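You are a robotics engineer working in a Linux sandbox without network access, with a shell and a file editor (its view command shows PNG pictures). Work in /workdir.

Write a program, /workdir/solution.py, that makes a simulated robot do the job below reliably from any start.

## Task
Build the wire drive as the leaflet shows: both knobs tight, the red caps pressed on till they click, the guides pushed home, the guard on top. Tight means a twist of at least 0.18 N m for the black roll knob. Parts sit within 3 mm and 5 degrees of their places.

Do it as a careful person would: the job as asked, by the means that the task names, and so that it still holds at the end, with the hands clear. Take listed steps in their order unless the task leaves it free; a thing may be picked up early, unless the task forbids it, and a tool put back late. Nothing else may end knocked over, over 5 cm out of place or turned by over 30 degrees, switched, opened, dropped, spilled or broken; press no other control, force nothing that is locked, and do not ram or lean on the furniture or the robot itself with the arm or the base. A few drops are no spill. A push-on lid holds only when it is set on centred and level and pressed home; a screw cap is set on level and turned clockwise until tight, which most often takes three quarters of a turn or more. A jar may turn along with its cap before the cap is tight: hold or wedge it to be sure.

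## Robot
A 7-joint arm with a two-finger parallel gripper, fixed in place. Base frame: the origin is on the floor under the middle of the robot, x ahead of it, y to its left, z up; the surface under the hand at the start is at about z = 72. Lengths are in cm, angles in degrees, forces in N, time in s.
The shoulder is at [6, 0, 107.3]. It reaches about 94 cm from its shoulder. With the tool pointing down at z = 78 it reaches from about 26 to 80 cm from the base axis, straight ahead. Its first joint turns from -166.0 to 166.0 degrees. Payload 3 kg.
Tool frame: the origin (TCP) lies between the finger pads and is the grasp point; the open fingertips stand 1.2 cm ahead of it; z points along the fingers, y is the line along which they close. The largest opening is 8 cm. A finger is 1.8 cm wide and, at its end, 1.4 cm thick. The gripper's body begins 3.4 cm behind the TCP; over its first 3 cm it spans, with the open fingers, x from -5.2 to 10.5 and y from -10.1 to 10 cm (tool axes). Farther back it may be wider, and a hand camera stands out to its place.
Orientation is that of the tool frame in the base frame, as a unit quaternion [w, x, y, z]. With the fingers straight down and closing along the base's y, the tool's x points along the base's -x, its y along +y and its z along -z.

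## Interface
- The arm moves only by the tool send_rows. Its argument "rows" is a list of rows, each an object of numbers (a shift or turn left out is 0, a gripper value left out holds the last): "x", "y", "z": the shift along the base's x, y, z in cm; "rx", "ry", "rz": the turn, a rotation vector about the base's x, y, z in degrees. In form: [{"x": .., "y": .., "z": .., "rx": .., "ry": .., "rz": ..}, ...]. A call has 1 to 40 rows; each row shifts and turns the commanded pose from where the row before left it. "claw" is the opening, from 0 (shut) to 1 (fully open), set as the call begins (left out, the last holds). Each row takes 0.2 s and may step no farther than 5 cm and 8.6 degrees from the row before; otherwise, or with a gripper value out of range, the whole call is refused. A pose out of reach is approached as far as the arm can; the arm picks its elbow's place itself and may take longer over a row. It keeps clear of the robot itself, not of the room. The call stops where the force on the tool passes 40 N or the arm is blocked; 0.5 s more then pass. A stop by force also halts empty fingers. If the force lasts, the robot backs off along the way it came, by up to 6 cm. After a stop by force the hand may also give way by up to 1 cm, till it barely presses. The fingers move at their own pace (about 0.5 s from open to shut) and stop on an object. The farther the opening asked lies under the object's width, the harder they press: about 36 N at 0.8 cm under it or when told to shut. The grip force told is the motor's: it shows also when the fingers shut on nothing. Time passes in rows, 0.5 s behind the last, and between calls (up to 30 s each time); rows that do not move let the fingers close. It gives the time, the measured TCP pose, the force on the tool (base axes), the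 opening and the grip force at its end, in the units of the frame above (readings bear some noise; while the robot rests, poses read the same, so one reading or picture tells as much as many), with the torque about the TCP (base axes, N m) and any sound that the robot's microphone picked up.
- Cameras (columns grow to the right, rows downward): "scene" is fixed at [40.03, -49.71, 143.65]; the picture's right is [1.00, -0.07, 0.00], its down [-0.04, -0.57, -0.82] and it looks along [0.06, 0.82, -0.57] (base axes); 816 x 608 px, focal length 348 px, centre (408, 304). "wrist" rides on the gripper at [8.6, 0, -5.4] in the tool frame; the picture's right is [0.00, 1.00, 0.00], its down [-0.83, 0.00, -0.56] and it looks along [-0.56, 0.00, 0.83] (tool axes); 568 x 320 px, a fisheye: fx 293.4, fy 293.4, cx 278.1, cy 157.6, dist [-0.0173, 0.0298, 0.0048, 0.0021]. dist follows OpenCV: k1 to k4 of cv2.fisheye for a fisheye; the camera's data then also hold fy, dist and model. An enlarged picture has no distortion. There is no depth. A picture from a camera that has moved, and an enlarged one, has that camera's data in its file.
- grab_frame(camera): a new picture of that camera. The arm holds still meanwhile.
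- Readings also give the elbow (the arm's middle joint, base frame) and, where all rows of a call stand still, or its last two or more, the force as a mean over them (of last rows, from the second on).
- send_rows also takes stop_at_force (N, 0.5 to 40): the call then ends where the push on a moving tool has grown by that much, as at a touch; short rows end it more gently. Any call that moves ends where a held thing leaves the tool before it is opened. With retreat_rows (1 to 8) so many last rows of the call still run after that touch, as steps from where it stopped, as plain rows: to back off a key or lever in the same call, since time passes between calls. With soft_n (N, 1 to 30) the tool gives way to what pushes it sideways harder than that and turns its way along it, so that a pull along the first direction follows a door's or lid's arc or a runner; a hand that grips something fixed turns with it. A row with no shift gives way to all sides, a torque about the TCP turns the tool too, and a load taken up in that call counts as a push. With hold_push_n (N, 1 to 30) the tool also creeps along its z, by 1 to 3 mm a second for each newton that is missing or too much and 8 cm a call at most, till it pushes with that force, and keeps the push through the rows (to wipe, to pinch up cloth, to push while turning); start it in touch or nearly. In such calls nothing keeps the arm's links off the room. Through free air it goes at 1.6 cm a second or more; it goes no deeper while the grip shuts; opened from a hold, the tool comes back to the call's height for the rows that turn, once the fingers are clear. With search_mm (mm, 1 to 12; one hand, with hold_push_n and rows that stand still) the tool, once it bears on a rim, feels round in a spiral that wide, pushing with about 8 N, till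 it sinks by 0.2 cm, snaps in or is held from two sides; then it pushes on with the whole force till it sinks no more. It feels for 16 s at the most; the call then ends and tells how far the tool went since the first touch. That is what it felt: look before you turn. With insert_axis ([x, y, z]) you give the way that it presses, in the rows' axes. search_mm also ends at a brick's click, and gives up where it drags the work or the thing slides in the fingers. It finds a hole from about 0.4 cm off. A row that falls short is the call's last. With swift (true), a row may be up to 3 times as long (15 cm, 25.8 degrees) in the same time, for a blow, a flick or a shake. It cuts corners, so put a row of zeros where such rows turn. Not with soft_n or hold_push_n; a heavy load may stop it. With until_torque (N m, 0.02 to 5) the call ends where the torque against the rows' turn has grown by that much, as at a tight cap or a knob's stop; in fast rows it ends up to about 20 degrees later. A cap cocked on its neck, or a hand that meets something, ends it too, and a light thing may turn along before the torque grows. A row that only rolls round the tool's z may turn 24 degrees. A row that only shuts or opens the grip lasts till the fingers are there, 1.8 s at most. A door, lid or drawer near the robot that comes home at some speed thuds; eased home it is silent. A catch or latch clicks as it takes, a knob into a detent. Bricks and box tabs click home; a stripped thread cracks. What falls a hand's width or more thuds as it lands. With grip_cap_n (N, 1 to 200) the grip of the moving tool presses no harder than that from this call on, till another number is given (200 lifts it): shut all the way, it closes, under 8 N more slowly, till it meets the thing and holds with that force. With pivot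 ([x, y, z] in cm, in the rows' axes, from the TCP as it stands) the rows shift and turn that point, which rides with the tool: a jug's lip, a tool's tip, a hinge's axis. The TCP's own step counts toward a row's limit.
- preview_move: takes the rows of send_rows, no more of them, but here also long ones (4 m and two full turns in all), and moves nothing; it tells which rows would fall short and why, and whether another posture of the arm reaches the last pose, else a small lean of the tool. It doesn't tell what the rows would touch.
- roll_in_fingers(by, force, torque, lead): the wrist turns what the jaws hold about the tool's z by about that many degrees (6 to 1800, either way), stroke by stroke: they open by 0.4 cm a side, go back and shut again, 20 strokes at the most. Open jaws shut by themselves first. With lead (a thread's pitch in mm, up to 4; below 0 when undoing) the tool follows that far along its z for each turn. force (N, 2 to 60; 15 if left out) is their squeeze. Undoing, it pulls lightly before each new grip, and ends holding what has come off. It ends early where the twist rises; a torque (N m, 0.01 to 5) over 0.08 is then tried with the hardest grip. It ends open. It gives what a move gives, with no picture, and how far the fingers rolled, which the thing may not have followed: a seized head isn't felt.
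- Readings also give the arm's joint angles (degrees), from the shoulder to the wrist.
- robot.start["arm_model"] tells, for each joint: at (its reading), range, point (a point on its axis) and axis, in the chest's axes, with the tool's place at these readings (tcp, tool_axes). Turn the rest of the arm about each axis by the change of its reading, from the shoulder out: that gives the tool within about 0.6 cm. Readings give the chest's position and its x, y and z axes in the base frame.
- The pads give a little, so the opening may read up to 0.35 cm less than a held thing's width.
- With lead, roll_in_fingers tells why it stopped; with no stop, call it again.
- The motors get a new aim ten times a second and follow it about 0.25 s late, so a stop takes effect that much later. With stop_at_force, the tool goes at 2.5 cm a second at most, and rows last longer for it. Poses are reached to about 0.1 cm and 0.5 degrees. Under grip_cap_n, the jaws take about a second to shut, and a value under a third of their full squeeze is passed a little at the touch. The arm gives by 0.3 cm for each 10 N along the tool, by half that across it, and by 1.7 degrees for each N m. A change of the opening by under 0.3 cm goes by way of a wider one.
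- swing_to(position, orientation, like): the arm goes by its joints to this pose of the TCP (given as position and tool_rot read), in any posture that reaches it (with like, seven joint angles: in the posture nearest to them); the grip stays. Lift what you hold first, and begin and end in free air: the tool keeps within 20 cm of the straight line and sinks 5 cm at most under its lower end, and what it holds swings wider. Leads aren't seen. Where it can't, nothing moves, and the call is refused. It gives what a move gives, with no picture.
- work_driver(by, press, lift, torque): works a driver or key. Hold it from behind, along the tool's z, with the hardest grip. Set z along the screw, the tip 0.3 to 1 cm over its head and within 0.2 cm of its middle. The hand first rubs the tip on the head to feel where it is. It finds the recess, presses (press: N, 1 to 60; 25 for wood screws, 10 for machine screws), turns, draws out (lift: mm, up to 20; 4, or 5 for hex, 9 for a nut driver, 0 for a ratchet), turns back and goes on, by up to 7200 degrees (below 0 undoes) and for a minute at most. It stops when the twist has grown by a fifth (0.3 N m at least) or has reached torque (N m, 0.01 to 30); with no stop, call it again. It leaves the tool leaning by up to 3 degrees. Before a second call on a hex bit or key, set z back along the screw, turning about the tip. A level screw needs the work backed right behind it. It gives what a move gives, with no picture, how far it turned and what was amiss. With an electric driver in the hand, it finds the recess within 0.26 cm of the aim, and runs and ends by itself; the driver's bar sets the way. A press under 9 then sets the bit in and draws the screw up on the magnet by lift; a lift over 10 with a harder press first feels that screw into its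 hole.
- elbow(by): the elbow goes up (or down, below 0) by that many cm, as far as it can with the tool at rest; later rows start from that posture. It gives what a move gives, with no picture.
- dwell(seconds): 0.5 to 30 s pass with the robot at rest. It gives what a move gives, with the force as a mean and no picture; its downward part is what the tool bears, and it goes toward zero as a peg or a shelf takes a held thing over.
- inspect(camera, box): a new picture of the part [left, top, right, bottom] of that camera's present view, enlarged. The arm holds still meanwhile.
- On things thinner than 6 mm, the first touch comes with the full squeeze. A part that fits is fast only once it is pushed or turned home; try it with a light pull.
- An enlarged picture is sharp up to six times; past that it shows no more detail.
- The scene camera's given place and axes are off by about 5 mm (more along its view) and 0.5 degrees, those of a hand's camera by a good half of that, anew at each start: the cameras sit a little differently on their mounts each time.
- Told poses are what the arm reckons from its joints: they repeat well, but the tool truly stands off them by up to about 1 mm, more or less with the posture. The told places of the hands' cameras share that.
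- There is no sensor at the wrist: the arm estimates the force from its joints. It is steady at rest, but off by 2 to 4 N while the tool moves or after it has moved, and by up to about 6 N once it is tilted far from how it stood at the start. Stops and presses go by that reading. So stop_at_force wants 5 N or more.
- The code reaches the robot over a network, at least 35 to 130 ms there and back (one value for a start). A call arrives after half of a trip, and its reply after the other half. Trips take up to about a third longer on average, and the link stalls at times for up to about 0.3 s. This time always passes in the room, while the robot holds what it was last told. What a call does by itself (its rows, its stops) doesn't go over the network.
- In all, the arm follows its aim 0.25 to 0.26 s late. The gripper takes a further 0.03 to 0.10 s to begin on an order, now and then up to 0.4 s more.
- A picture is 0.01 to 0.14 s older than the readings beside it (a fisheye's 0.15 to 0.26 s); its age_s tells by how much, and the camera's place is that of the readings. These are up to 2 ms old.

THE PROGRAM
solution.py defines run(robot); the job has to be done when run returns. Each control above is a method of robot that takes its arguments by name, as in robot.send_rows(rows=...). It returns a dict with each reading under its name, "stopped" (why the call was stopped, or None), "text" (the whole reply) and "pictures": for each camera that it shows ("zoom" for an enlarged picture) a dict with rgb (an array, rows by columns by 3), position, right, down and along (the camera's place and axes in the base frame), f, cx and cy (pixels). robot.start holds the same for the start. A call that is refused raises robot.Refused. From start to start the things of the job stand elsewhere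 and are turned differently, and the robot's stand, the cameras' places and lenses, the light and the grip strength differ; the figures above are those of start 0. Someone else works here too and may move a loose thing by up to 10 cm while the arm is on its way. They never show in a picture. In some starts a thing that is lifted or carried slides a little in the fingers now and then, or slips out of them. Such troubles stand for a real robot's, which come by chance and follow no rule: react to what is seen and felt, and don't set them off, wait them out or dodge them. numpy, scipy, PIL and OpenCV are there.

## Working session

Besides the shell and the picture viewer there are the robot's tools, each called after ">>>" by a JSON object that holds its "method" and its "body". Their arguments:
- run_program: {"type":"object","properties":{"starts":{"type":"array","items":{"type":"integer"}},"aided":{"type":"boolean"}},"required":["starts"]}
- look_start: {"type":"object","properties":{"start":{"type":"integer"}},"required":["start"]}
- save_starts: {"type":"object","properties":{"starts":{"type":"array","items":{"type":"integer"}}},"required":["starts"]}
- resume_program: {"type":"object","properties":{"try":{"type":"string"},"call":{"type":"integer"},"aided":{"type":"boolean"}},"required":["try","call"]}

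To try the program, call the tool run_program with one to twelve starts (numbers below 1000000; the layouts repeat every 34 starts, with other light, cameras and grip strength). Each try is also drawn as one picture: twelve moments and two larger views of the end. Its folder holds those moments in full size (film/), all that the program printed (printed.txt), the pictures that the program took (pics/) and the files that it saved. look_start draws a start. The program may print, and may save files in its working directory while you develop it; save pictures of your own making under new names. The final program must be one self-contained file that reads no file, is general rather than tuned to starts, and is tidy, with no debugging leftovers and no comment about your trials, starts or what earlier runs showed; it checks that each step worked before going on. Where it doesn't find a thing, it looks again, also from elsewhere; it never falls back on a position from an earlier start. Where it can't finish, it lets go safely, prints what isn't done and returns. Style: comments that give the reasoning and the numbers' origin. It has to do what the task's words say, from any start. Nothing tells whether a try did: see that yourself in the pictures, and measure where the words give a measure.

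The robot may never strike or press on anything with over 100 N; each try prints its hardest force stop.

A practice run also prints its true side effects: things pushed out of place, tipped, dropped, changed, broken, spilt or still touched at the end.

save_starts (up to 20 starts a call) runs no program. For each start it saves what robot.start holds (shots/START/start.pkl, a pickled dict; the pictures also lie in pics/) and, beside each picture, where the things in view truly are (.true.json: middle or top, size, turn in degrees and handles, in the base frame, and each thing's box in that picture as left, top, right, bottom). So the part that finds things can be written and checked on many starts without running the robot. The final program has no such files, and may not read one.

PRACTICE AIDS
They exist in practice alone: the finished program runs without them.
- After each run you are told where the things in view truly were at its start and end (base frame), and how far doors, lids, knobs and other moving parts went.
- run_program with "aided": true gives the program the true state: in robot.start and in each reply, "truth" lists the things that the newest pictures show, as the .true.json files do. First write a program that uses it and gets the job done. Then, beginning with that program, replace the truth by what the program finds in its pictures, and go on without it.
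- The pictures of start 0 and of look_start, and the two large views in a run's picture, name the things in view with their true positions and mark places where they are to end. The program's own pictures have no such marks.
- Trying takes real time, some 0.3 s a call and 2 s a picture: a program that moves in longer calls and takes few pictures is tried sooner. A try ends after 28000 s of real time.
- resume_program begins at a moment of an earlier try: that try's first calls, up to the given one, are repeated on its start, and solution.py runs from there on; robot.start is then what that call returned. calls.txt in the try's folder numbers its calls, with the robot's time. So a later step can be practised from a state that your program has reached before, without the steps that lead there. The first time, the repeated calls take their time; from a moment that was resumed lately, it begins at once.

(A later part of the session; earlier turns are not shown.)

```bash
cd /workdir; cat src/55_plan.py
```

```text
# ---------------------------------------------------------------------------
# Planning: where the hand fits
# ---------------------------------------------------------------------------

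TABLE_TOP = box((-300, 300), (-300, 300), (TABLE - 5, TABLE), 1000)
PICK_PLAY, RELEASE_PLAY = 0.9, 0.35      # how much wider than the part the jaws open
LOOK_HEIGHT = 5.0                        # of the last look above a grasp
MOST_LEAN = 53                           # beyond this the palm meets the table
PAD_MIDDLE = 0.38                        # along the tool's z
FAR = 77                                 # from the shoulder; out there the hand must lean, and few poses fit
DETOUR = 30                              # a cost above that of any direct way


class Bench:
    """What is known to be on the table."""

    def __init__(self):
        self.table = None       # a frame along the table, half-way between the boards
        self.housing = None
        self.boards = Solid()
        self.leaflet = Solid()
        self.bin = Solid()
        self.clutter = np.zeros((0, 3))     # columns: x, y, top
        self.loose = []         # parts as last seen; some may turn out to be none
        self.done = []          # seats that hold their parts

    def fitted(self, colour=None):
        return union(seat.solid for seat in self.done if colour in (None, seat.kind.colour)).placed(self.housing)

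    @property
    def drive(self):
        return HOUSING.solid.placed(self.housing) + self.fitted()

    @property
    def drive_shape(self):
        """The housing with its fitted parts. Of those only the rolls sit true enough to lend it their edges."""
        rolls = [seat for seat in self.done if seat.kind in (DRIVE_ROLL, PRESSURE_ROLL)]
        return Shape([HOUSING.edges] + [moved_edges(seat.pose, seat.kind.shape.edges) for seat in rolls],
                     HOUSING.walls, [HOUSING.body] + [seat.solid for seat in self.done])

    def wanted(self, kind):
        return sum(seat.kind is kind and seat not in self.done for seat in SEATS)

    def likeliest(self, kind):
        return sorted((part for part in self.loose if part.kind is kind), key=lambda part: -part.score)

    def believed(self):
        return [part for kind in LOOSE_KINDS + [GUARD] for i, part in enumerate(self.likeliest(kind))
                if i < self.wanted(kind) or part.score > 0.7]

    def obstacles(self, but=None):
        """All that the hand has to keep off. Of the part that it is about to take, that is only the guard's plate."""
        spared = Solid(but.solid.pieces[:1]) if but and but.kind is GUARD else Solid()
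        parts = union(part.solid for part in self.believed() if part is not but)
        return self.boards + self.drive + self.leaflet + self.bin + parts + spared

    def note(self, found, overrule):
        """Takes in new sightings. Of two at one place it keeps the surer, or with `overrule` the new one."""
        for new in found:
            rivals = [old for old in self.loose if np.linalg.norm(old.pose.p - new.pose.p) < 1.6]
            if overrule or all(old.score < new.score for old in rivals):
                self.loose = [old for old in self.loose if old not in rivals] + [new]


class Relief:
    """The heights of the things on the table, as maps in which their outlines have grown by several margins.
    What clears such a map also has a free way straight up."""
    CELL = 0.1
    MARGINS = 0.1, 0.2, 0.3, 0.6, 1.2

    def __init__(self, solid, columns):
        extent = np.vstack([solid.wire, columns])
        self.corner = extent[:, :2].min(0) - 2
        heights = np.full(self.cells(extent.max(0) + 2), TABLE, np.float32)
        np.maximum.at(heights, tuple(self.cells(columns).T), columns[:, 2])
        heights = cv2.dilate(heights, disc(0.7 / self.CELL))
        for planes, wire in solid.pieces:
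            cells = self.cells(wire)
            low, high = cells.min(0), cells.max(0) + 1
            covered = np.zeros(high - low, np.uint8)
            cv2.fillConvexPoly(covered, cv2.convexHull((cells - low)[:, ::-1].astype(np.int32)), 1)
            cells = np.argwhere(covered) + low
            roofs = planes[planes[:, 2] > 0.1]
            tops = -((self.corner + self.CELL * cells) @ roofs[:, :2].T + roofs[:, 3]) / roofs[:, 2]
            heights[tuple(cells.T)] = np.maximum(heights[tuple(cells.T)], tops.min(1))
        self.maps = {margin: cv2.dilate(heights, disc(round(margin / self.CELL))) for margin in self.MARGINS}
        self.size = np.array(heights.shape)

    def cells(self, points):
        return ((points[..., :2] - self.corner) / self.CELL + 0.5).astype(int)

    def headroom(self, points, *margins):
        """For each margin, the least height above the things of each set of points."""
        cells = np.clip(self.cells(points), 0, self.size - 1)
        index = cells[..., 0] * self.size[1] + cells[..., 1]
        return np.array([(points[..., 2] - self.maps[margin].take(index)).min(-1) for margin in margins])


@dataclass(eq=False)
class Hold:
    """A part in the fingers: its pose in the tool frame and its width there."""
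    kind: Kind
    pose: Pose
    width: float
    setbacks: int = 0

    @property
    def solid(self):
        return self.kind.shape.solid.placed(self.pose)

    @property
    def key(self):
        """Alike for holds that differ only by a spin that doesn't change the part."""
        spin = heading(self.pose.R[1]) % self.kind.period if self.kind.period >= 60 else 0
        return (*np.round(self.pose.p, 1), *np.round(self.pose.axis * 20), round(spin / 5), self.width)


@dataclass(eq=False)
class Plan:
    """A pose for the tool, and the hold with which it takes or lets go there."""
    cost: float
    tool: Pose = None
    hold: Hold = None

    def __lt__(self, other):
        return self.cost < other.cost

    def __bool__(self):
        return bool(np.isfinite(self.cost))

    @property
    def part(self):
        return self.tool * self.hold.pose


class Planner:
    """Chooses poses of the hand that are within reach and clear of the things around.
    Its methods rate whole arrays of poses; an infinite cost rules a pose out."""

    def __init__(self, arm, obstacles, clutter=np.zeros((0, 3)), shunned=()):
        self.arm, self.obstacles, self.relief = arm, obstacles + TABLE_TOP, Relief(obstacles, clutter)
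        self.shunned = shunned      # grasps that have proved to be blocked

    def effort(self, poses, *shifts):
        """A small cost for leaning and for turning the wrist towards its limits. The arm has to
        reach each pose with its wrist clear, and also the pose moved by each of the shifts."""
        ok, wrist, roll = self.arm.joints.solve(poses)
        for shift in shifts:
            ok &= self.arm.joints.solve(poses.shifted(shift))[0]
        lean, cant = angle_between(poses.axis, -EZ), abs(poses.R[:, 2, 1])
        ok &= (lean < MOST_LEAN) & (cant < 0.4)
        room = np.zeros(len(ok))
        if ok.any():
            room[ok] = np.min([self.obstacles.distance(points[ok]) for points in wrist], 0) - Kinematics.WRIST
        costs = lean_cost(lean) + 8 * cant + abs(roll) / 450 + np.maximum(0, abs(roll) - 130) / 10
        return np.where(room > 0.8, costs + np.maximum(0, 2.8 - room), np.inf)

    def crowding(self, poses, costs, opening, lifts=np.zeros(1)):
        """Adds a cost for coming near things, with a column for each of the lifts."""
        costs, fit = np.add.outer(costs, 0 * lifts), np.isfinite(costs)
        room = np.vstack([self.relief.headroom(poses[fit](finger_skin(opening)), 0.1, 0.2, 0.3, 0.6),
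                          self.relief.headroom(poses[fit](PALM_SKIN), 0.3, 0.6, 1.2)])
        needs = np.array([0.08, 0.08, 0.08, 0.08, 0.2, 0.3, 0.8])[:, None, None]
        prices = np.array([np.inf, 2.0, 1.0, 0.3, np.inf, 0.8, 0.3])[:, None, None]
        costs[fit] += np.where(room[..., None] + lifts < needs, prices, 0).sum(0)
        return costs

    def hidden(self, points, poses):
        """The share of the points that the camera would not see from each pose."""
        points = points[self.relief.headroom(points[:, None], 0.1)[0] > 0]
        sights = poses(self.arm.lens.eye)[:, None, None] - points[:, None]
        rays = points[:, None] + np.linspace(0.02, 1, 40)[:, None] * sights
        return (self.relief.headroom(rays, 0.1)[0] < 0).sum(1) / max(1, len(points))

    def viewpoint(self, point, distances, yaw, pitches=(0, 15, -15, 30, -30)):
        """A pose from which the camera looks freely at the point, its yaw near the one asked."""
        distance, pitch, aside = grid(distances, pitches, np.arange(-180, 180, 30)).T
        R = tool_axes(yaw + aside, pitch)
        poses = Pose(point - (R @ self.arm.lens.camera(np.outer(distance, EZ))[..., None])[..., 0], R)
        costs = self.effort(poses) - lean_cost(abs(pitch))
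        costs += (distance - distances[0]) / 4 + abs(pitch - pitches[0]) / 15 + abs(aside) / 90
        costs += 12 * self.hidden(point + np.vstack([ring(r, 0.8, 8)[:, :3] for r in (1.0, 2.5)]), poses)
        hand = poses(np.vstack([PALM_SKIN, finger_skin(FULL_OPENING)]))
        costs[(self.relief.headroom(hand, 1.2)[0] < 1.5) | (hand[..., 2].min(1) < TABLE + 8)] = np.inf
        return Plan(costs.min(), poses[costs.argmin()])

    def route(self, goal, load, opening):
        """Corners of a low way to the goal: up, across in an arch, and down again. It is free for the
        fingers as they are, as they will be, and shut, as they are if their load slips out."""
        start, joints = self.arm.aim, self.arm.joints
        moving = np.vstack([PALM_SKIN, load] + [finger_skin(width) for width in {self.arm.opening, opening, 0}])

        def eased(pose):
            """The pose moved to a distance from the shoulder at which any lean is in reach."""
            radius = joints.radius(pose.p)
            return pose.shifted((pose.p - joints.shoulder) * [1, 1, 0] * (np.clip(radius, 48, 62) / radius - 1))

        middle = eased(self.arm.blend(eased(start), eased(goal), 0.5))
        options = []
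        for via in ([], [middle], [eased(start)], [eased(goal)], [eased(start), middle, eased(goal)]):
            poses = stacked([start] + self.arm.path(start, [*via, goal], 1.5, 3))
            lifts = np.maximum(0, 1.2 - self.relief.headroom(poses(moving), 1.2)[0])
            bends = [0] + [i for i in range(1, len(lifts)) if any(alike(poses[i], pose, 0.01, 0.1) for pose in [*via, goal])]
            corners = sorted(set(arch(lifts) + bends))
            poses = poses.shifted(np.outer(np.interp(np.arange(len(lifts)), arch(lifts), lifts[arch(lifts)]), EZ))
            options.append(((~joints.solve(poses)[0]).sum(), len(options), [poses[i] for i in corners] + [goal]))
            if not options[-1][0]:
                break
        return min(options)[2]

    # Taking and putting

    def rate_grasps(self, kind, pose, tools, widths, cost=0.0):
        """Plans for those of the tool poses, with their widths across the jaws, that can take the part at its pose.
        Taking it with the pads' ends, or off their middle, leaves more room."""
        lifts = np.arange(0, 0.95, 0.15)
        aside, index = grid((0, -0.35, 0.35), np.arange(len(widths))).T
        tools, widths = tools[index.astype(int)], widths[index.astype(int)]
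        tools = tools.shifted(aside[:, None] * tools.R[..., 0])
        costs = cost + 6 * abs(aside) + self.effort(tools, EZ * LOOK_HEIGHT, EZ * 2 * LOOK_HEIGHT)
        for tool in self.shunned:
            costs[alike(tools, tool, 2.5, 25)] = np.inf
        for width in set(widths):
            table = self.crowding(tools, np.where(widths == width, costs, np.inf), width + PICK_PLAY, lifts)
            table[PAD_MIDDLE - np.outer(tools.axis[:, 2], lifts) > 1.15] = np.inf
            # Lifted with their line aslant, the jaws would shove the part before they hold it.
            table += 2.5 * lifts ** 2 + 2 * (width - kind.width) + 10 * np.outer(abs(tools.R[:, 2, 1]), lifts)
            # Shutting, the fingers must not catch on what the part lies on.
            fit = np.isfinite(table).any(1)
            room = self.relief.headroom(tools[fit](finger_skin(width)), 0.1)[0]
            unseen = self.hidden(pose(0.7 * kind.outline[::6]) + EZ * 0.6, tools[fit].shifted(EZ * LOOK_HEIGHT))
            table[fit] += np.where(room[:, None] + lifts < 0.08, np.inf, 3 * unseen[:, None])
            for i, j in np.argwhere(np.isfinite(table)):
                tool = tools[i].shifted(EZ * lifts[j])
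                yield Plan(table[i, j], tool, Hold(kind, tool.inverse() * pose, width))

    def grasps(self, part):
        """The ways to take a part with the jaws closing square across its axis."""
        kind = part.kind
        far = self.arm.joints.radius(part.pose.p) > FAR
        spins = np.arange(0, 360, {BLOCK: 90, DRIVE_ROLL: 5}.get(kind, 5 if far else 10))
        spin, pitch = grid(spins, np.arange(-175, 181, 2.5 if far or kind in GUIDES else 5)).T
        R = tool_axes(spin, pitch)
        widths = np.where((kind is BLOCK) & (spin % 180 > 0), 2 * BLOCK_SPANS[0][1], kind.width)
        for pose in [part.pose, part.pose * Pose(R=about(EX, 180))][:1 + kind.reversible]:
            for rank, grip in enumerate(kind.grips):
                if not kind.reversible or pose.axis[2] > -0.3:
                    tools = pose * Pose(EZ * grip - PAD_MIDDLE * R[..., 2], R)
                    yield from self.rate_grasps(kind, pose, tools, widths, 0.6 * rank)

    def pinches(self, part):
        """Makeshift ways to take it from any side, good enough to bring it out of a corner."""
        R = tool_axes(*grid(np.arange(0, 360, 10), np.arange(-50, 51, 5)).T)
        for along in (0, -0.35, 0.35):
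            point = part.pose(EZ * along * part.kind.half_height)
            widths = np.ceil(8 * abs((part.solid.wire - point) @ R[..., 1].T).max(0)) / 4
            yield from self.rate_grasps(part.kind, part.pose, Pose(point - PAD_MIDDLE * R[..., 2], R), widths)

    def pick(self, part, seat, housing):
        """The grasp from which the part goes best into its seat. Failing that, one from which it can
        be put down upright, or on its side, to be taken anew; each such step down costs a DETOUR."""
        rank = 0
        for ways, tilts in ((self.grasps, [None, *part.kind.rests]), (self.pinches, part.kind.rests)):
            grasps = sorted(ways(part))
            for tilt in tilts:
                best, known = Plan(np.inf), {}
                for grasp in grasps:
                    if grasp.cost > best.cost - 0.3:
                        break
                    hold, key = grasp.hold, grasp.hold.key
                    if key not in known:
                        known[key] = self.leans(hold, tilt)[0].min() if rank else self.seating(hold, seat, housing, 0.1).cost
                    best = min(best, Plan(grasp.cost + known[key], grasp.tool, hold))
                if best:
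                    return Plan(best.cost + DETOUR * rank, best.tool, best.hold)
                rank += 1
        return Plan(np.inf)

    def seating(self, hold, seat, housing, doubt=0.0):
        """The best pose of the hand for letting go of the part in its seat. It leaves room for that doubt about the hold."""
        kind, goal = hold.kind, housing * seat.pose
        # A knob has to sit on the wrist's own axis to be screwed on; the others may be a little askew.
        if kind not in (*GUIDES, GUARD) and angle_between(hold.pose.axis, -EZ) > (4 if kind is KNOB else 26):
            return Plan(np.inf)
        tools = spun(goal, np.arange(0, 360, kind.period if kind.period >= 60 else 2.5)) * hold.pose.inverse()
        entry = (seat.run + 0.4 + doubt) * goal.axis
        drops, opening = np.linspace(0, seat.drop, 7), hold.width + RELEASE_PLAY
        costs = self.effort(tools, entry, entry + EZ * LOOK_HEIGHT)
        if kind is KNOB:        # the first stroke should be a long one, for the thread to catch
            costs += np.maximum(0, self.arm.joints.solve(tools)[2] + 70) / 40
        if kind in GUIDES:
            # The palm passes the posts only leaning outwards. Where the arm is too short
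            # for that, the guide is put in part of the way.
            costs = np.hstack([self.crowding(tools.shifted((drop - doubt) * goal.axis), costs + 4 * drop ** 0.5, opening)
                               for drop in drops])
        else:
            costs = self.crowding(tools, costs, opening, drops)
        costs += 2 * drops
        i, j = np.unravel_index(costs.argmin(), costs.shape)
        return Plan(costs[i, j], tools[i].shifted(goal.axis * drops[j]), hold)

    def pressing(self, seat, housing, run):
        """The best pose and opening of the empty hand in which, coming from `run` out, it touches the part's
        outer end once that is home: with its tips, astride the shaft if there is one, or a guide with their side."""
        home = housing * seat.pose
        if seat.kind in GUIDES:
            R = tool_axes(*grid(housing.yaw + np.array([0, 180]), np.arange(-30, 31, 2)).T)
            touch = 0.7 * R[..., 2] - np.outer(0.9 + 0.6 * abs(R[..., 2] @ home.axis), home.axis)
        else:
            R = tool_axes(np.arange(0, 360, 5))
            touch = 1.2 * R[..., 2]
        tools = Pose(home(EZ * seat.kind.half_height) - touch, R)
        opening = 1.8 if seat.kind in (WASHER, DRIVE_ROLL, PRESSURE_ROLL) else 0.0
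        costs = self.effort(tools, run * home.axis, run * home.axis + EZ * LOOK_HEIGHT)
        costs = self.crowding(tools.shifted(0.1 * home.axis), costs, opening)[:, 0]
        costs += abs(wrap(tool_yaw(R) - tool_yaw(self.arm.aim.R))) / 90
        return Plan(costs.min(), tools[costs.argmin()]), opening

    def sweep(self, tool):
        """How far the upright hand can turn about itself from this pose: clockwise (below 0) and back."""
        limits = []
        for sign in (-1, 1):
            angles = sign * np.arange(0, 300, 5)
            free = self.relief.headroom((level(np.tile(tool.p, (60, 1)), angles) * Pose(R=tool.R))(PALM_SKIN), 0.6)[0] > 0.2
            free &= sign * (angles - self.arm.joints.solve(tool)[2]) < 140
            limits.append(angles[max(0, np.argmin(free) - 1)])
        return limits

    def leans(self, hold, tilt):
        """Costs and poses of the hand that put the part on a bare table at the origin, to settle at that tilt."""
        tools = Pose(np.zeros((35, 3)), tool_axes(0, np.arange(-51, 52, 3)))
        lowest = [tools(points)[..., 2].min(1) for points in (hold.solid.wire, finger_skin(0), PALM.wire)]
        height = np.max([0.08 - lowest[0], 0.15 - lowest[1], 0.3 - lowest[2]], 0)
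        fall = height + lowest[0]
        off = abs(angle_between((tools * hold.pose).axis, EZ) - tilt) / hold.kind.steady
        costs = 4 * off ** 2 + 6 * fall + lean_cost(angle_between(tools.axis, -EZ))
        return np.where((off <= 1) & (fall < 0.4), costs, np.inf), tools.shifted(np.outer(height, EZ) - tools(hold.pose.p) * [1, 1, 0])

    def clearings(self, table):
        """Flat, free spots on the table and the boards, the roomiest first."""
        spots = table(grid(np.arange(-30, 30.1, 1.5), np.arange(-12, 15.1, 1.5), [0]))
        spots[:, 2] -= self.relief.headroom(spots[:, None], 0.1)[0]

        def rises(radius, margin):
            return -self.relief.headroom((spots[:, None] + ring(radius, 0, 24)[:, :3])[:, :, None], margin)[0]

        flat = (spots[:, 2] < BOARD_TOP + 0.1) & (abs(np.hstack([rises(r, 0.3) for r in (0.7, 1.4, 2.1)])).max(1) < 0.05)
        crowded = sum(np.clip(rises(radius, 1.2).max(1) / radius, 0, 1) for radius in (2.4, 4, 6, 9))
        costs = crowded + abs(self.arm.joints.radius(spots) - 56) / 16
        chosen = []
        for spot in spots[flat][np.argsort(costs[flat])]:
            if all(np.linalg.norm(spot - other) > 4 for other in chosen):
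                chosen.append(spot)
        return np.array(chosen[:12]).reshape(-1, 3)

    def restings(self, hold, tilt, table):
        """Plans for putting the part down at that tilt, the best first; one for each spot and quarter turn."""
        costs, tools = self.leans(hold, tilt)
        lean, spots = tools[costs.argmin()], self.clearings(table)
        if not np.isfinite(costs.min()) or not len(spots):
            return []
        spot, yaw = grid(np.arange(len(spots)), np.arange(0, 360, 15)).T
        tools = level(spots[spot], yaw) * lean
        costs = self.effort(tools, EZ * LOOK_HEIGHT, EZ * 2 * LOOK_HEIGHT) + 0.15 * spot
        costs = self.crowding(tools, costs, hold.width + 2 * PICK_PLAY).reshape(-1, 6)
        best = [Plan(row.min(), tools[6 * i + row.argmin()], hold) for i, row in enumerate(costs)]
        return sorted(filter(None, best))


def lean_cost(angle):
    return angle / 50 + (angle / 45) ** 2


def arch(heights):
    """The indices at which a string stretched over the heights rests on them."""
    corners = [0]
    while corners[-1] < len(heights) - 1:
        rest = heights[corners[-1] + 1:] - heights[corners[-1]]
        slopes = rest / np.arange(1, len(rest) + 1)
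        corners.append(len(heights) - 1 - int(np.argmax(slopes[::-1] > slopes.max() - 0.02)))
    return corners
```

```bash
cd /workdir; cat src/70_build.py src/80_assemble.py src/90_run.py
```

```text
# ---------------------------------------------------------------------------
# Handling parts
# ---------------------------------------------------------------------------

class Handler(Scout):
    """Takes parts and puts them down."""

    def fit_hold(self, view, tilts):
        """The held part's best pose near one of the tilts about the jaws' line, and how well it fits."""
        kind, before, ticks = self.hold.kind, self.hold.pose, np.arange(-0.8, 0.81, 0.08)
        shifts, guesses = grid(ticks, [0], ticks), []
        for tilt in tilts:
            pose = Pose(EZ * PAD_MIDDLE, turn(EY * tilt)) * before.shifted(-EZ * PAD_MIDDLE)
            rating = rate_shifts(kind.shape, pose, view, shifts, 0.05) - 0.04 * np.linalg.norm(shifts, axis=1)
            guesses.append((rating.max(), pose.shifted(shifts[rating.argmax()])))
        starts = [before] + [pose for _, pose in sorted(guesses, key=lambda guess: -guess[0])[:2]]
        spread = [0.2, 0.02, 0.2, 0.5, 4, 0.5 if kind in (BLOCK, *GUIDES) else 5]
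        fits = [fit(kind.shape, spun(start, spin), [view], spread, [0.15, 0.1, 0.06, 0.04, 0.03])
                for start in starts for spin in ((0, 15, 30) if kind is KNOB else (0,))]
        # Seen end on, a part shows few edges and fits them well, so a change of tilt has to pay for itself.
        return max(fits, key=lambda found: found[1] - 0.008 * min(25, angle_between(found[0].axis, before.axis)))

    def measure_hold(self, view):
        """Finds how the part really sits between the pads, which leave it free along x and z and about y."""
        hold, view = self.hold, view.within(self.arm.pose)
        for tilts in (range(-16, 17, 8), range(-90, 91, 6)):
            pose, agreement = self.fit_hold(view, tilts)
            if agreement > 0.4:
                pose = matched(hold.pose, pose, hold.kind)
                hold.pose = steadied(hold.pose, pose, view.eye) if hold.kind is BLOCK else pose
                break
        return agreement

    def choose(self, seat):
        """A part for the seat that has just been seen, the grasp for it, and the planner that found that."""
        bench, blocked = self.bench, []
        for _ in range(6):
            parts = [part for part in bench.likeliest(seat.kind) if part not in blocked]
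            if not parts or blocked and len(blocked) == bench.wanted(seat.kind):
                break
            part = self.visit(parts[0])
            # The clutter's outline and height are upper bounds. They are eased if they leave no way.
            for ease in (0, 1, 3) if part else ():
                planner = Planner(self.arm, bench.obstacles(part), shrunk(bench.clutter, ease), self.shunned)
                grasp = planner.pick(part, seat, bench.housing)
                if grasp:
                    return planner, part, grasp
            blocked += filter(None, [part])
        self.shunned = []
        self.survey()
        raise Setback("the hand cannot get at it" if blocked else "it was not found")

    def descend(self, grasp, height, **options):
        """Feels its way down to that height above a grasp."""
        if self.approach(grasp.shifted(EZ * height), **options) > 0.3:
            self.shunned.append(grasp)
            raise Setback("the fingers met something")

    def take(self, planner, part, grasp):
        arm, hold = self.arm, grasp.hold
        above = grasp.tool.shifted(EZ * 2 * LOOK_HEIGHT)
        self.travel(planner, above, hold.width + PICK_PLAY)
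        self.descend(grasp.tool, LOOK_HEIGHT, settle=1)
        seen = self.look_at(part)
        if seen is None:
            raise Setback("it is no longer there")
        pose = matched(grasp.part, seen.pose, part.kind) * hold.pose.inverse()
        self.descend(pose, LOOK_HEIGHT - 1.2)
        self.descend(pose, 0)
        hold.pose = hold.pose.shifted(arm.pose.local(pose.p) * [1, 0, 1])       # the jaws centre it along y
        if not part.kind.narrowest - 0.4 < arm.set_opening(0) < hold.width + 0.4:
            arm.set_opening(hold.width + PICK_PLAY)
            raise Setback("the fingers missed it")
        hold.width = min(hold.width, arm.opening + 0.2)
        self.hold, self.shunned = hold, []
        self.bench.loose.remove(part)
        self.go(arm.aim.shifted(EZ * 2), step=1.0)
        self.go(above, settle=1)
        self.measure_hold(arm.picture(arm.pose(hold.pose.p), part.kind.reach + 1))

    def release(self):
        self.arm.set_opening(self.hold.width + RELEASE_PLAY)
        self.hold = None

    def let_go(self):
        """Frees the fingers of whatever they hold, however it sits, just above a free spot."""
        arm, kind = self.arm, self.hold.kind
        if arm.opening > 0.2:
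            self.hold = Hold(kind, self.hold.pose, arm.opening)
            planner = self.planner()
            spot = min(planner.clearings(self.bench.table)[:4], key=lambda spot: np.linalg.norm(spot - arm.pose.p))
            tools = Pose(np.tile(spot + EZ * 1.4, (24, 1)), tool_axes(np.arange(0, 360, 15)))
            tool = tools[planner.crowding(tools, planner.effort(tools), arm.opening + PICK_PLAY).argmin()]
            self.travel(planner, tool.shifted(EZ * LOOK_HEIGHT))
            self.approach(tool, force=6)
            arm.set_opening(arm.opening + PICK_PLAY)
        self.hold = None
        # It lies somewhere under the hand.
        self.bench.loose.append(Part(kind, Pose([*arm.pose.p[:2], BOARD_TOP]), 1.0))

    def put_down(self, planner, seat):
        """Sets the held part down where, and the way up, it can best be taken anew."""
        arm, hold, best = self.arm, self.hold, Plan(np.inf)
        for rank, tilt in enumerate(hold.kind.rests):
            for plan in planner.restings(hold, tilt, self.bench.table)[:16]:
                if best.cost > DETOUR * rank + 10:
                    next_time = planner.pick(settled(plan, tilt), seat, self.bench.housing)
                    best = min(best, Plan(plan.cost + next_time.cost, plan.tool, hold))
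            if best:
                break
        else:
            raise Setback("there is no place to put it down")
        above = best.tool.shifted(EZ * LOOK_HEIGHT)
        self.travel(planner, above)
        self.go(best.tool.shifted(EZ * 1.5))
        self.approach(best.tool, step=0.3)
        self.release()
        arm.set_opening(hold.width + 2 * PICK_PLAY)
        self.bench.loose.append(settled(best, tilt))
        self.go(above, step=2)


def steadied(old, new, eye):
    """The block mirrors what is round it, which blurs its size and so its distance. Unless it has plainly moved,
    the picture gives only the line of sight to its lower end, and its old place across the pads the rest."""
    R = old.R if angle_between(old.axis, new.axis) < 3 else new.R
    grip, tip = EZ * BLOCK.grips[0], -EZ * BLOCK.half_height
    seen, expected = new(tip), old(grip) + R @ (tip - grip)
    if abs(seen[0] - expected[0]) > 0.45:
        return new
    return Pose(eye + (seen - eye) * (expected - eye)[0] / (seen - eye)[0] - R @ tip, R)


def settled(plan, tilt):
    """The part as it will lie once it is let go."""
    kind, pose = plan.hold.kind, plan.part
    axis = {0: EZ, 90: unit(pose.axis * [1, 1, 0]), 180: -EZ}[tilt]
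    rest = Pose(pose.p, shortest_turn(pose.axis, axis) @ pose.R)
    was, now = (at(kind.shape.solid.wire)[:, 2].min() for at in (pose, rest))
    return Part(kind, rest.shifted(EZ * (was - now - 0.1)))


# ---------------------------------------------------------------------------
# Fitting parts to the housing
# ---------------------------------------------------------------------------

ATTEMPTS = 20
# Places tried round the measured one: along the camera's view, where that is the less sure, and across it.
HOPS = [(0, 0), (0.08, 0), (-0.08, 0), (0, 0.06), (0, -0.06), (0, 0), (0.16, 0), (-0.16, 0), (0, 0.13), (0, -0.13),
        (0.25, 0), (-0.25, 0)]
PUSH = 13               # N; a cap clicks at 10
PITCH = 0.1             # of the knobs' thread
THREAD = 6 * 360        # degrees from the first touch to the seat
FEEL = 72               # degrees over which the twist is felt
TIGHT = 0.18            # N m
CLUTCH = 36             # N of grip at most; the pads slip on a knob at about 0.009 N m for each N
SCREW_HEIGHT = 4.55     # of the TCP over the plate: the pads on the knob's head, the fingers' backs clear of the pins


class Builder(Handler):
    def __init__(self, robot):
        super().__init__(robot)
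        self.way_out = np.zeros(3)      # the shift that frees a part that is on its way in
        self.placed = None              # a part that has been let go in its seat, till it is seen to be home
        self.fast = False               # whether the hand has felt that part to be home, clicked or tight
        self.friction = None            # the twist that the wrist reads while the present knob runs freely

    def line_up(self, place, gap, radius):
        """Measures housing and part in one picture. Gives the tool pose that has the part at its place in the housing."""
        view = self.arm.picture(self.arm.pose(self.hold.pose.p) - gap / 2 * (self.bench.housing * place).axis, radius)
        held, before = self.measure_hold(view), self.bench.housing
        if not self.measure_housing(view, self.hold.solid.placed(self.arm.pose), narrow=radius < 8):
            self.go(self.arm.aim.shifted(EZ * 6))
            self.find_housing()
        if not alike(before, self.bench.housing, 1.0, 3):
            raise Setback("the housing has moved")
        if held < 0.4:
            raise Setback("it does not sit in the fingers as it should")
        return self.bench.housing * place * self.hold.pose.inverse()

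    def proud(self, seat):
        """How far the held part still stands out of its seat."""
        return (self.bench.housing * seat.pose).local(self.arm.pose(self.hold.pose.p))[2]

    def enter(self, seat, tool):
        """Slides the held part in as far as the tool pose has it. Where it is held up, it tries next to that."""
        arm, hold, home = self.arm, self.hold, self.bench.housing * seat.pose
        kind, goal, across = seat.kind, tool * hold.pose, tool.R[:, 1]
        left = home.local(goal.p)[2]
        # A knob stops where its thread begins. A cap is left above its catch, which would latch it too high.
        depth = 0.35 if kind is CAP else max(left, 0.1)
        enough = seat.rim - 0.28 if kind in (KNOB, CAP) else min(left + 0.35, seat.rim - 0.2)
        for ahead, aside in HOPS:
            hop = ahead * np.cross(across, home.axis) + aside * across
            rim = goal.shifted(hop + home.axis * (seat.rim + 0.2 - left)) * hold.pose.inverse()
            if angle_between(rim.axis, tool.axis) > 6:
                raise Setback("it has tipped in the fingers")
            self.approach(rim, force=10)
            arm.trim(rim, hold.pose(-EZ * kind.half_height), home.axis)
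            deep = arm.aim.shifted(home.axis * (depth - self.proud(seat)))
            self.approach(deep, step=0.2)
            if arm.reply["stopped"]:        # the push may have made it slide between the pads
                self.measure_hold(arm.picture(arm.pose(hold.pose.p), kind.reach + 1))
            if self.proud(seat) < enough:
                return
            arm.move(arm.aim.shifted(home.axis * 0.4))
        raise Setback("it does not go in")

    def twist(self):
        """The mean torque against turning on slowly. Single readings scatter by 0.08 N m."""
        torques = []
        for _ in range(12):
            self.arm.roll(-FEEL / 12)
            torques.append(self.arm.reply["moment"][2])
        return np.mean(torques)

    def start_thread(self, planner):
        """The first stroke on a knob keeps the hand as it holds it, and presses a little for the thread to catch."""
        arm = self.arm
        centre = arm.pose(self.hold.pose.p)
        ahead = planner.sweep(self.over_knob(centre))[0]
        arm.follow([level(centre - EZ * 0.1 * angle / ahead, angle) * arm.aim.shifted(-centre)
                    for angle in np.linspace(0, ahead, int(-ahead / 7) + 2)[1:]])
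        return centre, -ahead

    def over_knob(self, centre):
        return Pose([*centre[:2], self.bench.housing.p[2] + SCREW_HEIGHT], tool_axes(tool_yaw(self.arm.aim.R)))

    def screw(self, planner, centre, turned):
        """Turns the knob on in strokes till the pads slip on it, as a clutch would. True if they did."""
        arm, width = self.arm, KNOB.width
        arm.set_opening(width + 0.5)
        self.go(self.over_knob(centre))
        ahead, back = planner.sweep(arm.aim)
        end, short_of_end, twists = spun(self.over_knob(centre), -ahead), -ahead, []
        # The twist is felt early on, for the joint's own friction, and again once the knob can be down.
        # Two strokes that slip with a quarter to spare will do; a weak grip gets four.
        while turned < 2 * THREAD and len(twists) < (2 if twists and np.mean(twists) > 1.25 * TIGHT else 4):
            stroke = FEEL if twists else back - ahead       # on a knob that is down, a fast stroke jerks the hand
            arm.roll(stroke - short_of_end)
            self.go(spun(end, -stroke))
            if abs(arm.set_opening(0, grip_cap_n=CLUTCH) - width) > 0.3:
                twists = []
                break
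            turned, short_of_end = turned + stroke, 0
            feel = self.friction is None or turned > THREAD + 60
            arm.roll(feel * FEEL - stroke, PITCH * stroke / 360 * (turned < THREAD))
            if self.friction is None:
                self.friction = self.twist()
            elif feel:
                twist = self.twist() - self.friction
                twists = twists + [twist] if twist > 0.55 * TIGHT else []
            arm.set_opening(width + 0.5)
            self.go(self.over_knob(centre))
        arm.set_opening(width + 0.5, grip_cap_n=200)
        if len(twists) > 1:
            print(f"{KNOB.name}: tightened to about {np.mean(twists):.2f} N m")
        return len(twists) > 1

    def install(self, planner, seat, plan):
        """Brings the held part into its seat and lets go of it there."""
        arm, kind = self.arm, seat.kind
        place = self.bench.housing.inverse() * plan.part
        left = seat.pose.local(place.p)[2]
        out = plan.part.axis * (seat.run + 0.4 - left)
        self.travel(planner, plan.tool.shifted(out + EZ * LOOK_HEIGHT))
        tool = self.line_up(place, 6, max(9, kind.reach + 1))
        if not alike(tool, plan.tool, 1.2, 6):
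            raise Setback("it has shifted in the fingers")
        self.go(tool.shifted(out + EZ * 1.5))
        self.go(tool.shifted(out), step=0.75, settle=1)
        tool = self.line_up(place, 2, min(11, kind.reach + 3.5))
        self.way_out, arm.heard = out, ""
        self.enter(seat, tool)
        self.fast, self.friction = False, None
        if kind in GUIDES and left < 0.1:
            self.approach(arm.aim.shifted(-0.8 * plan.part.axis), force=PUSH, step=0.1)
            self.fast = bool(arm.reply["stopped"]) and self.proud(seat) < 0.2
        self.way_out = np.zeros(3)
        self.placed = Part(kind, arm.pose * self.hold.pose)
        self.bench.loose.append(self.placed)
        if kind is KNOB:
            begun = self.start_thread(planner)
            self.hold = None        # the stud has it now
            self.fast = self.screw(planner, *begun)
        else:
            self.release()
        self.withdraw()

    def withdraw(self, **options):
        self.go(self.arm.aim.shifted(EZ * 2), step=1.0)
        self.go(self.arm.aim.shifted(EZ * 4), settle=1, **options)

    def secure(self, seat):
        """Looks whether the placed part is home. If not, it presses or tightens it and looks again."""
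        bench, kind, part = self.bench, seat.kind, self.placed
        for tries in range(3):
            pose, agreement = self.inspect_seat(seat)
            seen, proud = agreement > 0.45, pose.p[2]
            flush = agreement > 0.6 and proud < 0.15 and angle_between(pose.axis, EZ) < 3.5
            # Touch will do where the picture is unclear, as white on white is; but a washer is too thin to be felt.
            home = self.fast and (proud < 0.28 if seen else kind is not WASHER) or flush and kind not in (KNOB, CAP)
            if agreement > SURE:
                part.pose = bench.housing * seat.pose * pose
            # A knob that stands 0.5 cm proud has not caught its thread.
            if home or tries == 2 or kind is KNOB and not (seen and proud < 0.5):
                break
            self.fast = self.tighten(seat, proud) if kind is KNOB else self.press(seat)
        self.placed = None
        if not home:
            raise Setback("it is not home")
        bench.loose = [other for other in bench.loose if other is not part]
        bench.done.append(seat)

    def tighten(self, seat, proud):
        """Goes back to a knob that is on its thread."""
        centre = (self.bench.housing * seat.pose).p
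        tool = Pose(self.over_knob(centre).p, self.planner(self.placed).pressing(seat, self.bench.housing, 2)[0].tool.R)
        self.travel(self.planner(), tool.shifted(EZ * 3), KNOB.width + PICK_PLAY)
        if self.approach(tool) > 0.3:
            raise Setback("the fingers met something")
        tight = self.screw(self.planner(self.placed), centre, THREAD - 360 * proud / PITCH)
        self.withdraw()
        return tight

    def press(self, seat):
        """Presses the placed part home with the fingertips. True if they felt it there, and a cap has clicked."""
        arm, home = self.arm, self.bench.housing * seat.pose
        left = max(0.0, home.local(self.placed.pose.p)[2])
        plan, opening = self.planner(self.placed).pressing(seat, self.bench.housing, left + 0.6)
        if not plan:
            return False
        # A guide that is only part of the way in droops, and jams unless the push begins by lifting its head.
        sag, give = (0.5 * left, 0.03) if seat.kind in GUIDES else (0.0, 0.06)
        clear = plan.tool.shifted(home.axis * (left + 0.6) - EZ * sag)
        self.travel(self.planner(), clear.shifted(EZ * LOOK_HEIGHT), opening)
        self.approach(clear, step=1.0)
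        if sag > 0.15:
            self.approach(clear.shifted(home.axis * -0.5), PUSH, step=0.25)
            self.approach(plan.tool.shifted(home.axis * 0.6 * left), PUSH, step=0.15)
        for force in (PUSH, 1.5 * PUSH, 2 * PUSH):
            self.approach(plan.tool.shifted(-home.axis * give * force), force, step=0.1)
            proud = (arm.pose.p - plan.tool.p) @ home.axis
            fast = -0.25 < proud < 0.3 and (seat.kind is not CAP or "snap" in arm.heard or force == 2 * PUSH)
            if fast or proud < -0.25:
                break
        self.go(plan.tool.shifted(home.axis * (max(proud, 0) + 0.5)), step=0.5)
        self.withdraw(claw=0.6)
        return fast

    def inspect_seat(self, seat):
        """The part's pose in its seat's frame as a picture shows it, and how well."""
        kind = seat.kind
        view = self.arm.picture((self.bench.housing * seat.pose).p, min(11, kind.reach + 3.5))
        self.measure_housing(view, seat.solid.placed(self.bench.housing), narrow=True)
        home, screens = self.bench.housing * seat.pose, self.bench.drive
        lifts = np.outer(np.arange(-0.1, seat.run, 0.05), home.axis)
        starts = [spun(home, spin) for spin in ((0, 15, 30) if kind is KNOB else (0,))]
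        starts += [start.shifted(lifts[rate_shifts(kind.shape, start, view, lifts, 0.04, screens).argmax()]) for start in starts]
        spread = np.r_[0.04 + 0.2 * abs(home.axis), 2, 2, 3]
        pose, agreement = max((fit(kind.shape, start, [view], spread, [0.15, 0.1, 0.05, 0.04], screens) for start in starts),
                              key=lambda found: found[1])
        return home.inverse() * pose, agreement

    def recover(self):
        """Gets the hand up and out after a setback, and lets go of a part that it no longer holds properly."""
        arm = self.arm
        if self.hold and arm.opening > 0.2:
            arm.move(arm.aim.shifted(self.way_out), step=0.5, stop_at_force=15)
        self.way_out = np.zeros(3)
        arm.move(arm.aim.shifted(EZ * np.clip(PLATE_TOP + 11 - arm.aim.p[2], 0, 8)), step=1.5, stop_at_force=20)
        if self.hold and abs(arm.opening - self.hold.width) > 0.45:
            self.let_go()

    def attempt(self, seat):
        """Takes a part if the hand is empty, and fits it, or puts it down to be taken in a better way."""
        if self.setbacks:
            self.recover()
        if self.bench.housing is None:
            self.survey()
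        if self.bumped:
            self.bumped = False
            self.find_housing()
        if self.placed:
            self.face(self.planner(), (self.bench.housing * seat.pose).p, [17, 21, 26])
        else:
            if self.hold and self.hold.setbacks > 2:
                self.let_go()
            if not self.hold:
                self.take(*self.choose(seat))
            planner = self.planner()
            plan = planner.seating(self.hold, seat, self.bench.housing)
            if not plan or self.hold.setbacks > 1:
                return self.put_down(planner, seat)
            self.install(planner, seat, plan)
        return self.secure(seat)

    def build(self, seat):
        """True once the seat holds its part."""
        for _ in range(ATTEMPTS):
            try:
                self.attempt(seat)
                self.setbacks = 0
            except (Setback, self.arm.robot.Refused) as reason:
                print(f"{seat.kind.name}: {reason}; trying again")
                self.setbacks += 1
                if self.hold:
                    self.hold.setbacks += 1
            if seat in self.bench.done:
                return True
        return False

    def retire(self):
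        """Ends with nothing in the hand, and the hand clear of everything."""
        try:
            self.recover()
            if self.hold:
                self.let_go()
                self.recover()
            self.go(self.arm.aim.shifted(EZ * np.clip(PLATE_TOP + 20 - self.arm.aim.p[2], 0, 12)))
        except (Setback, self.arm.robot.Refused) as reason:
            print(f"could not get clear: {reason}")


def run(robot):
    builder = Builder(robot)
    builder.arm.calibrate()
    # Each step covers or crowds those before it, so the work ends at the first that fails.
    for seat in SEATS:
        if not builder.build(seat):
            break
    builder.retire()
    left = [seat.kind.name for seat in SEATS if seat not in builder.bench.done]
    print("Not fitted: " + ", ".join(left) if left else "The wire drive is built.")
```

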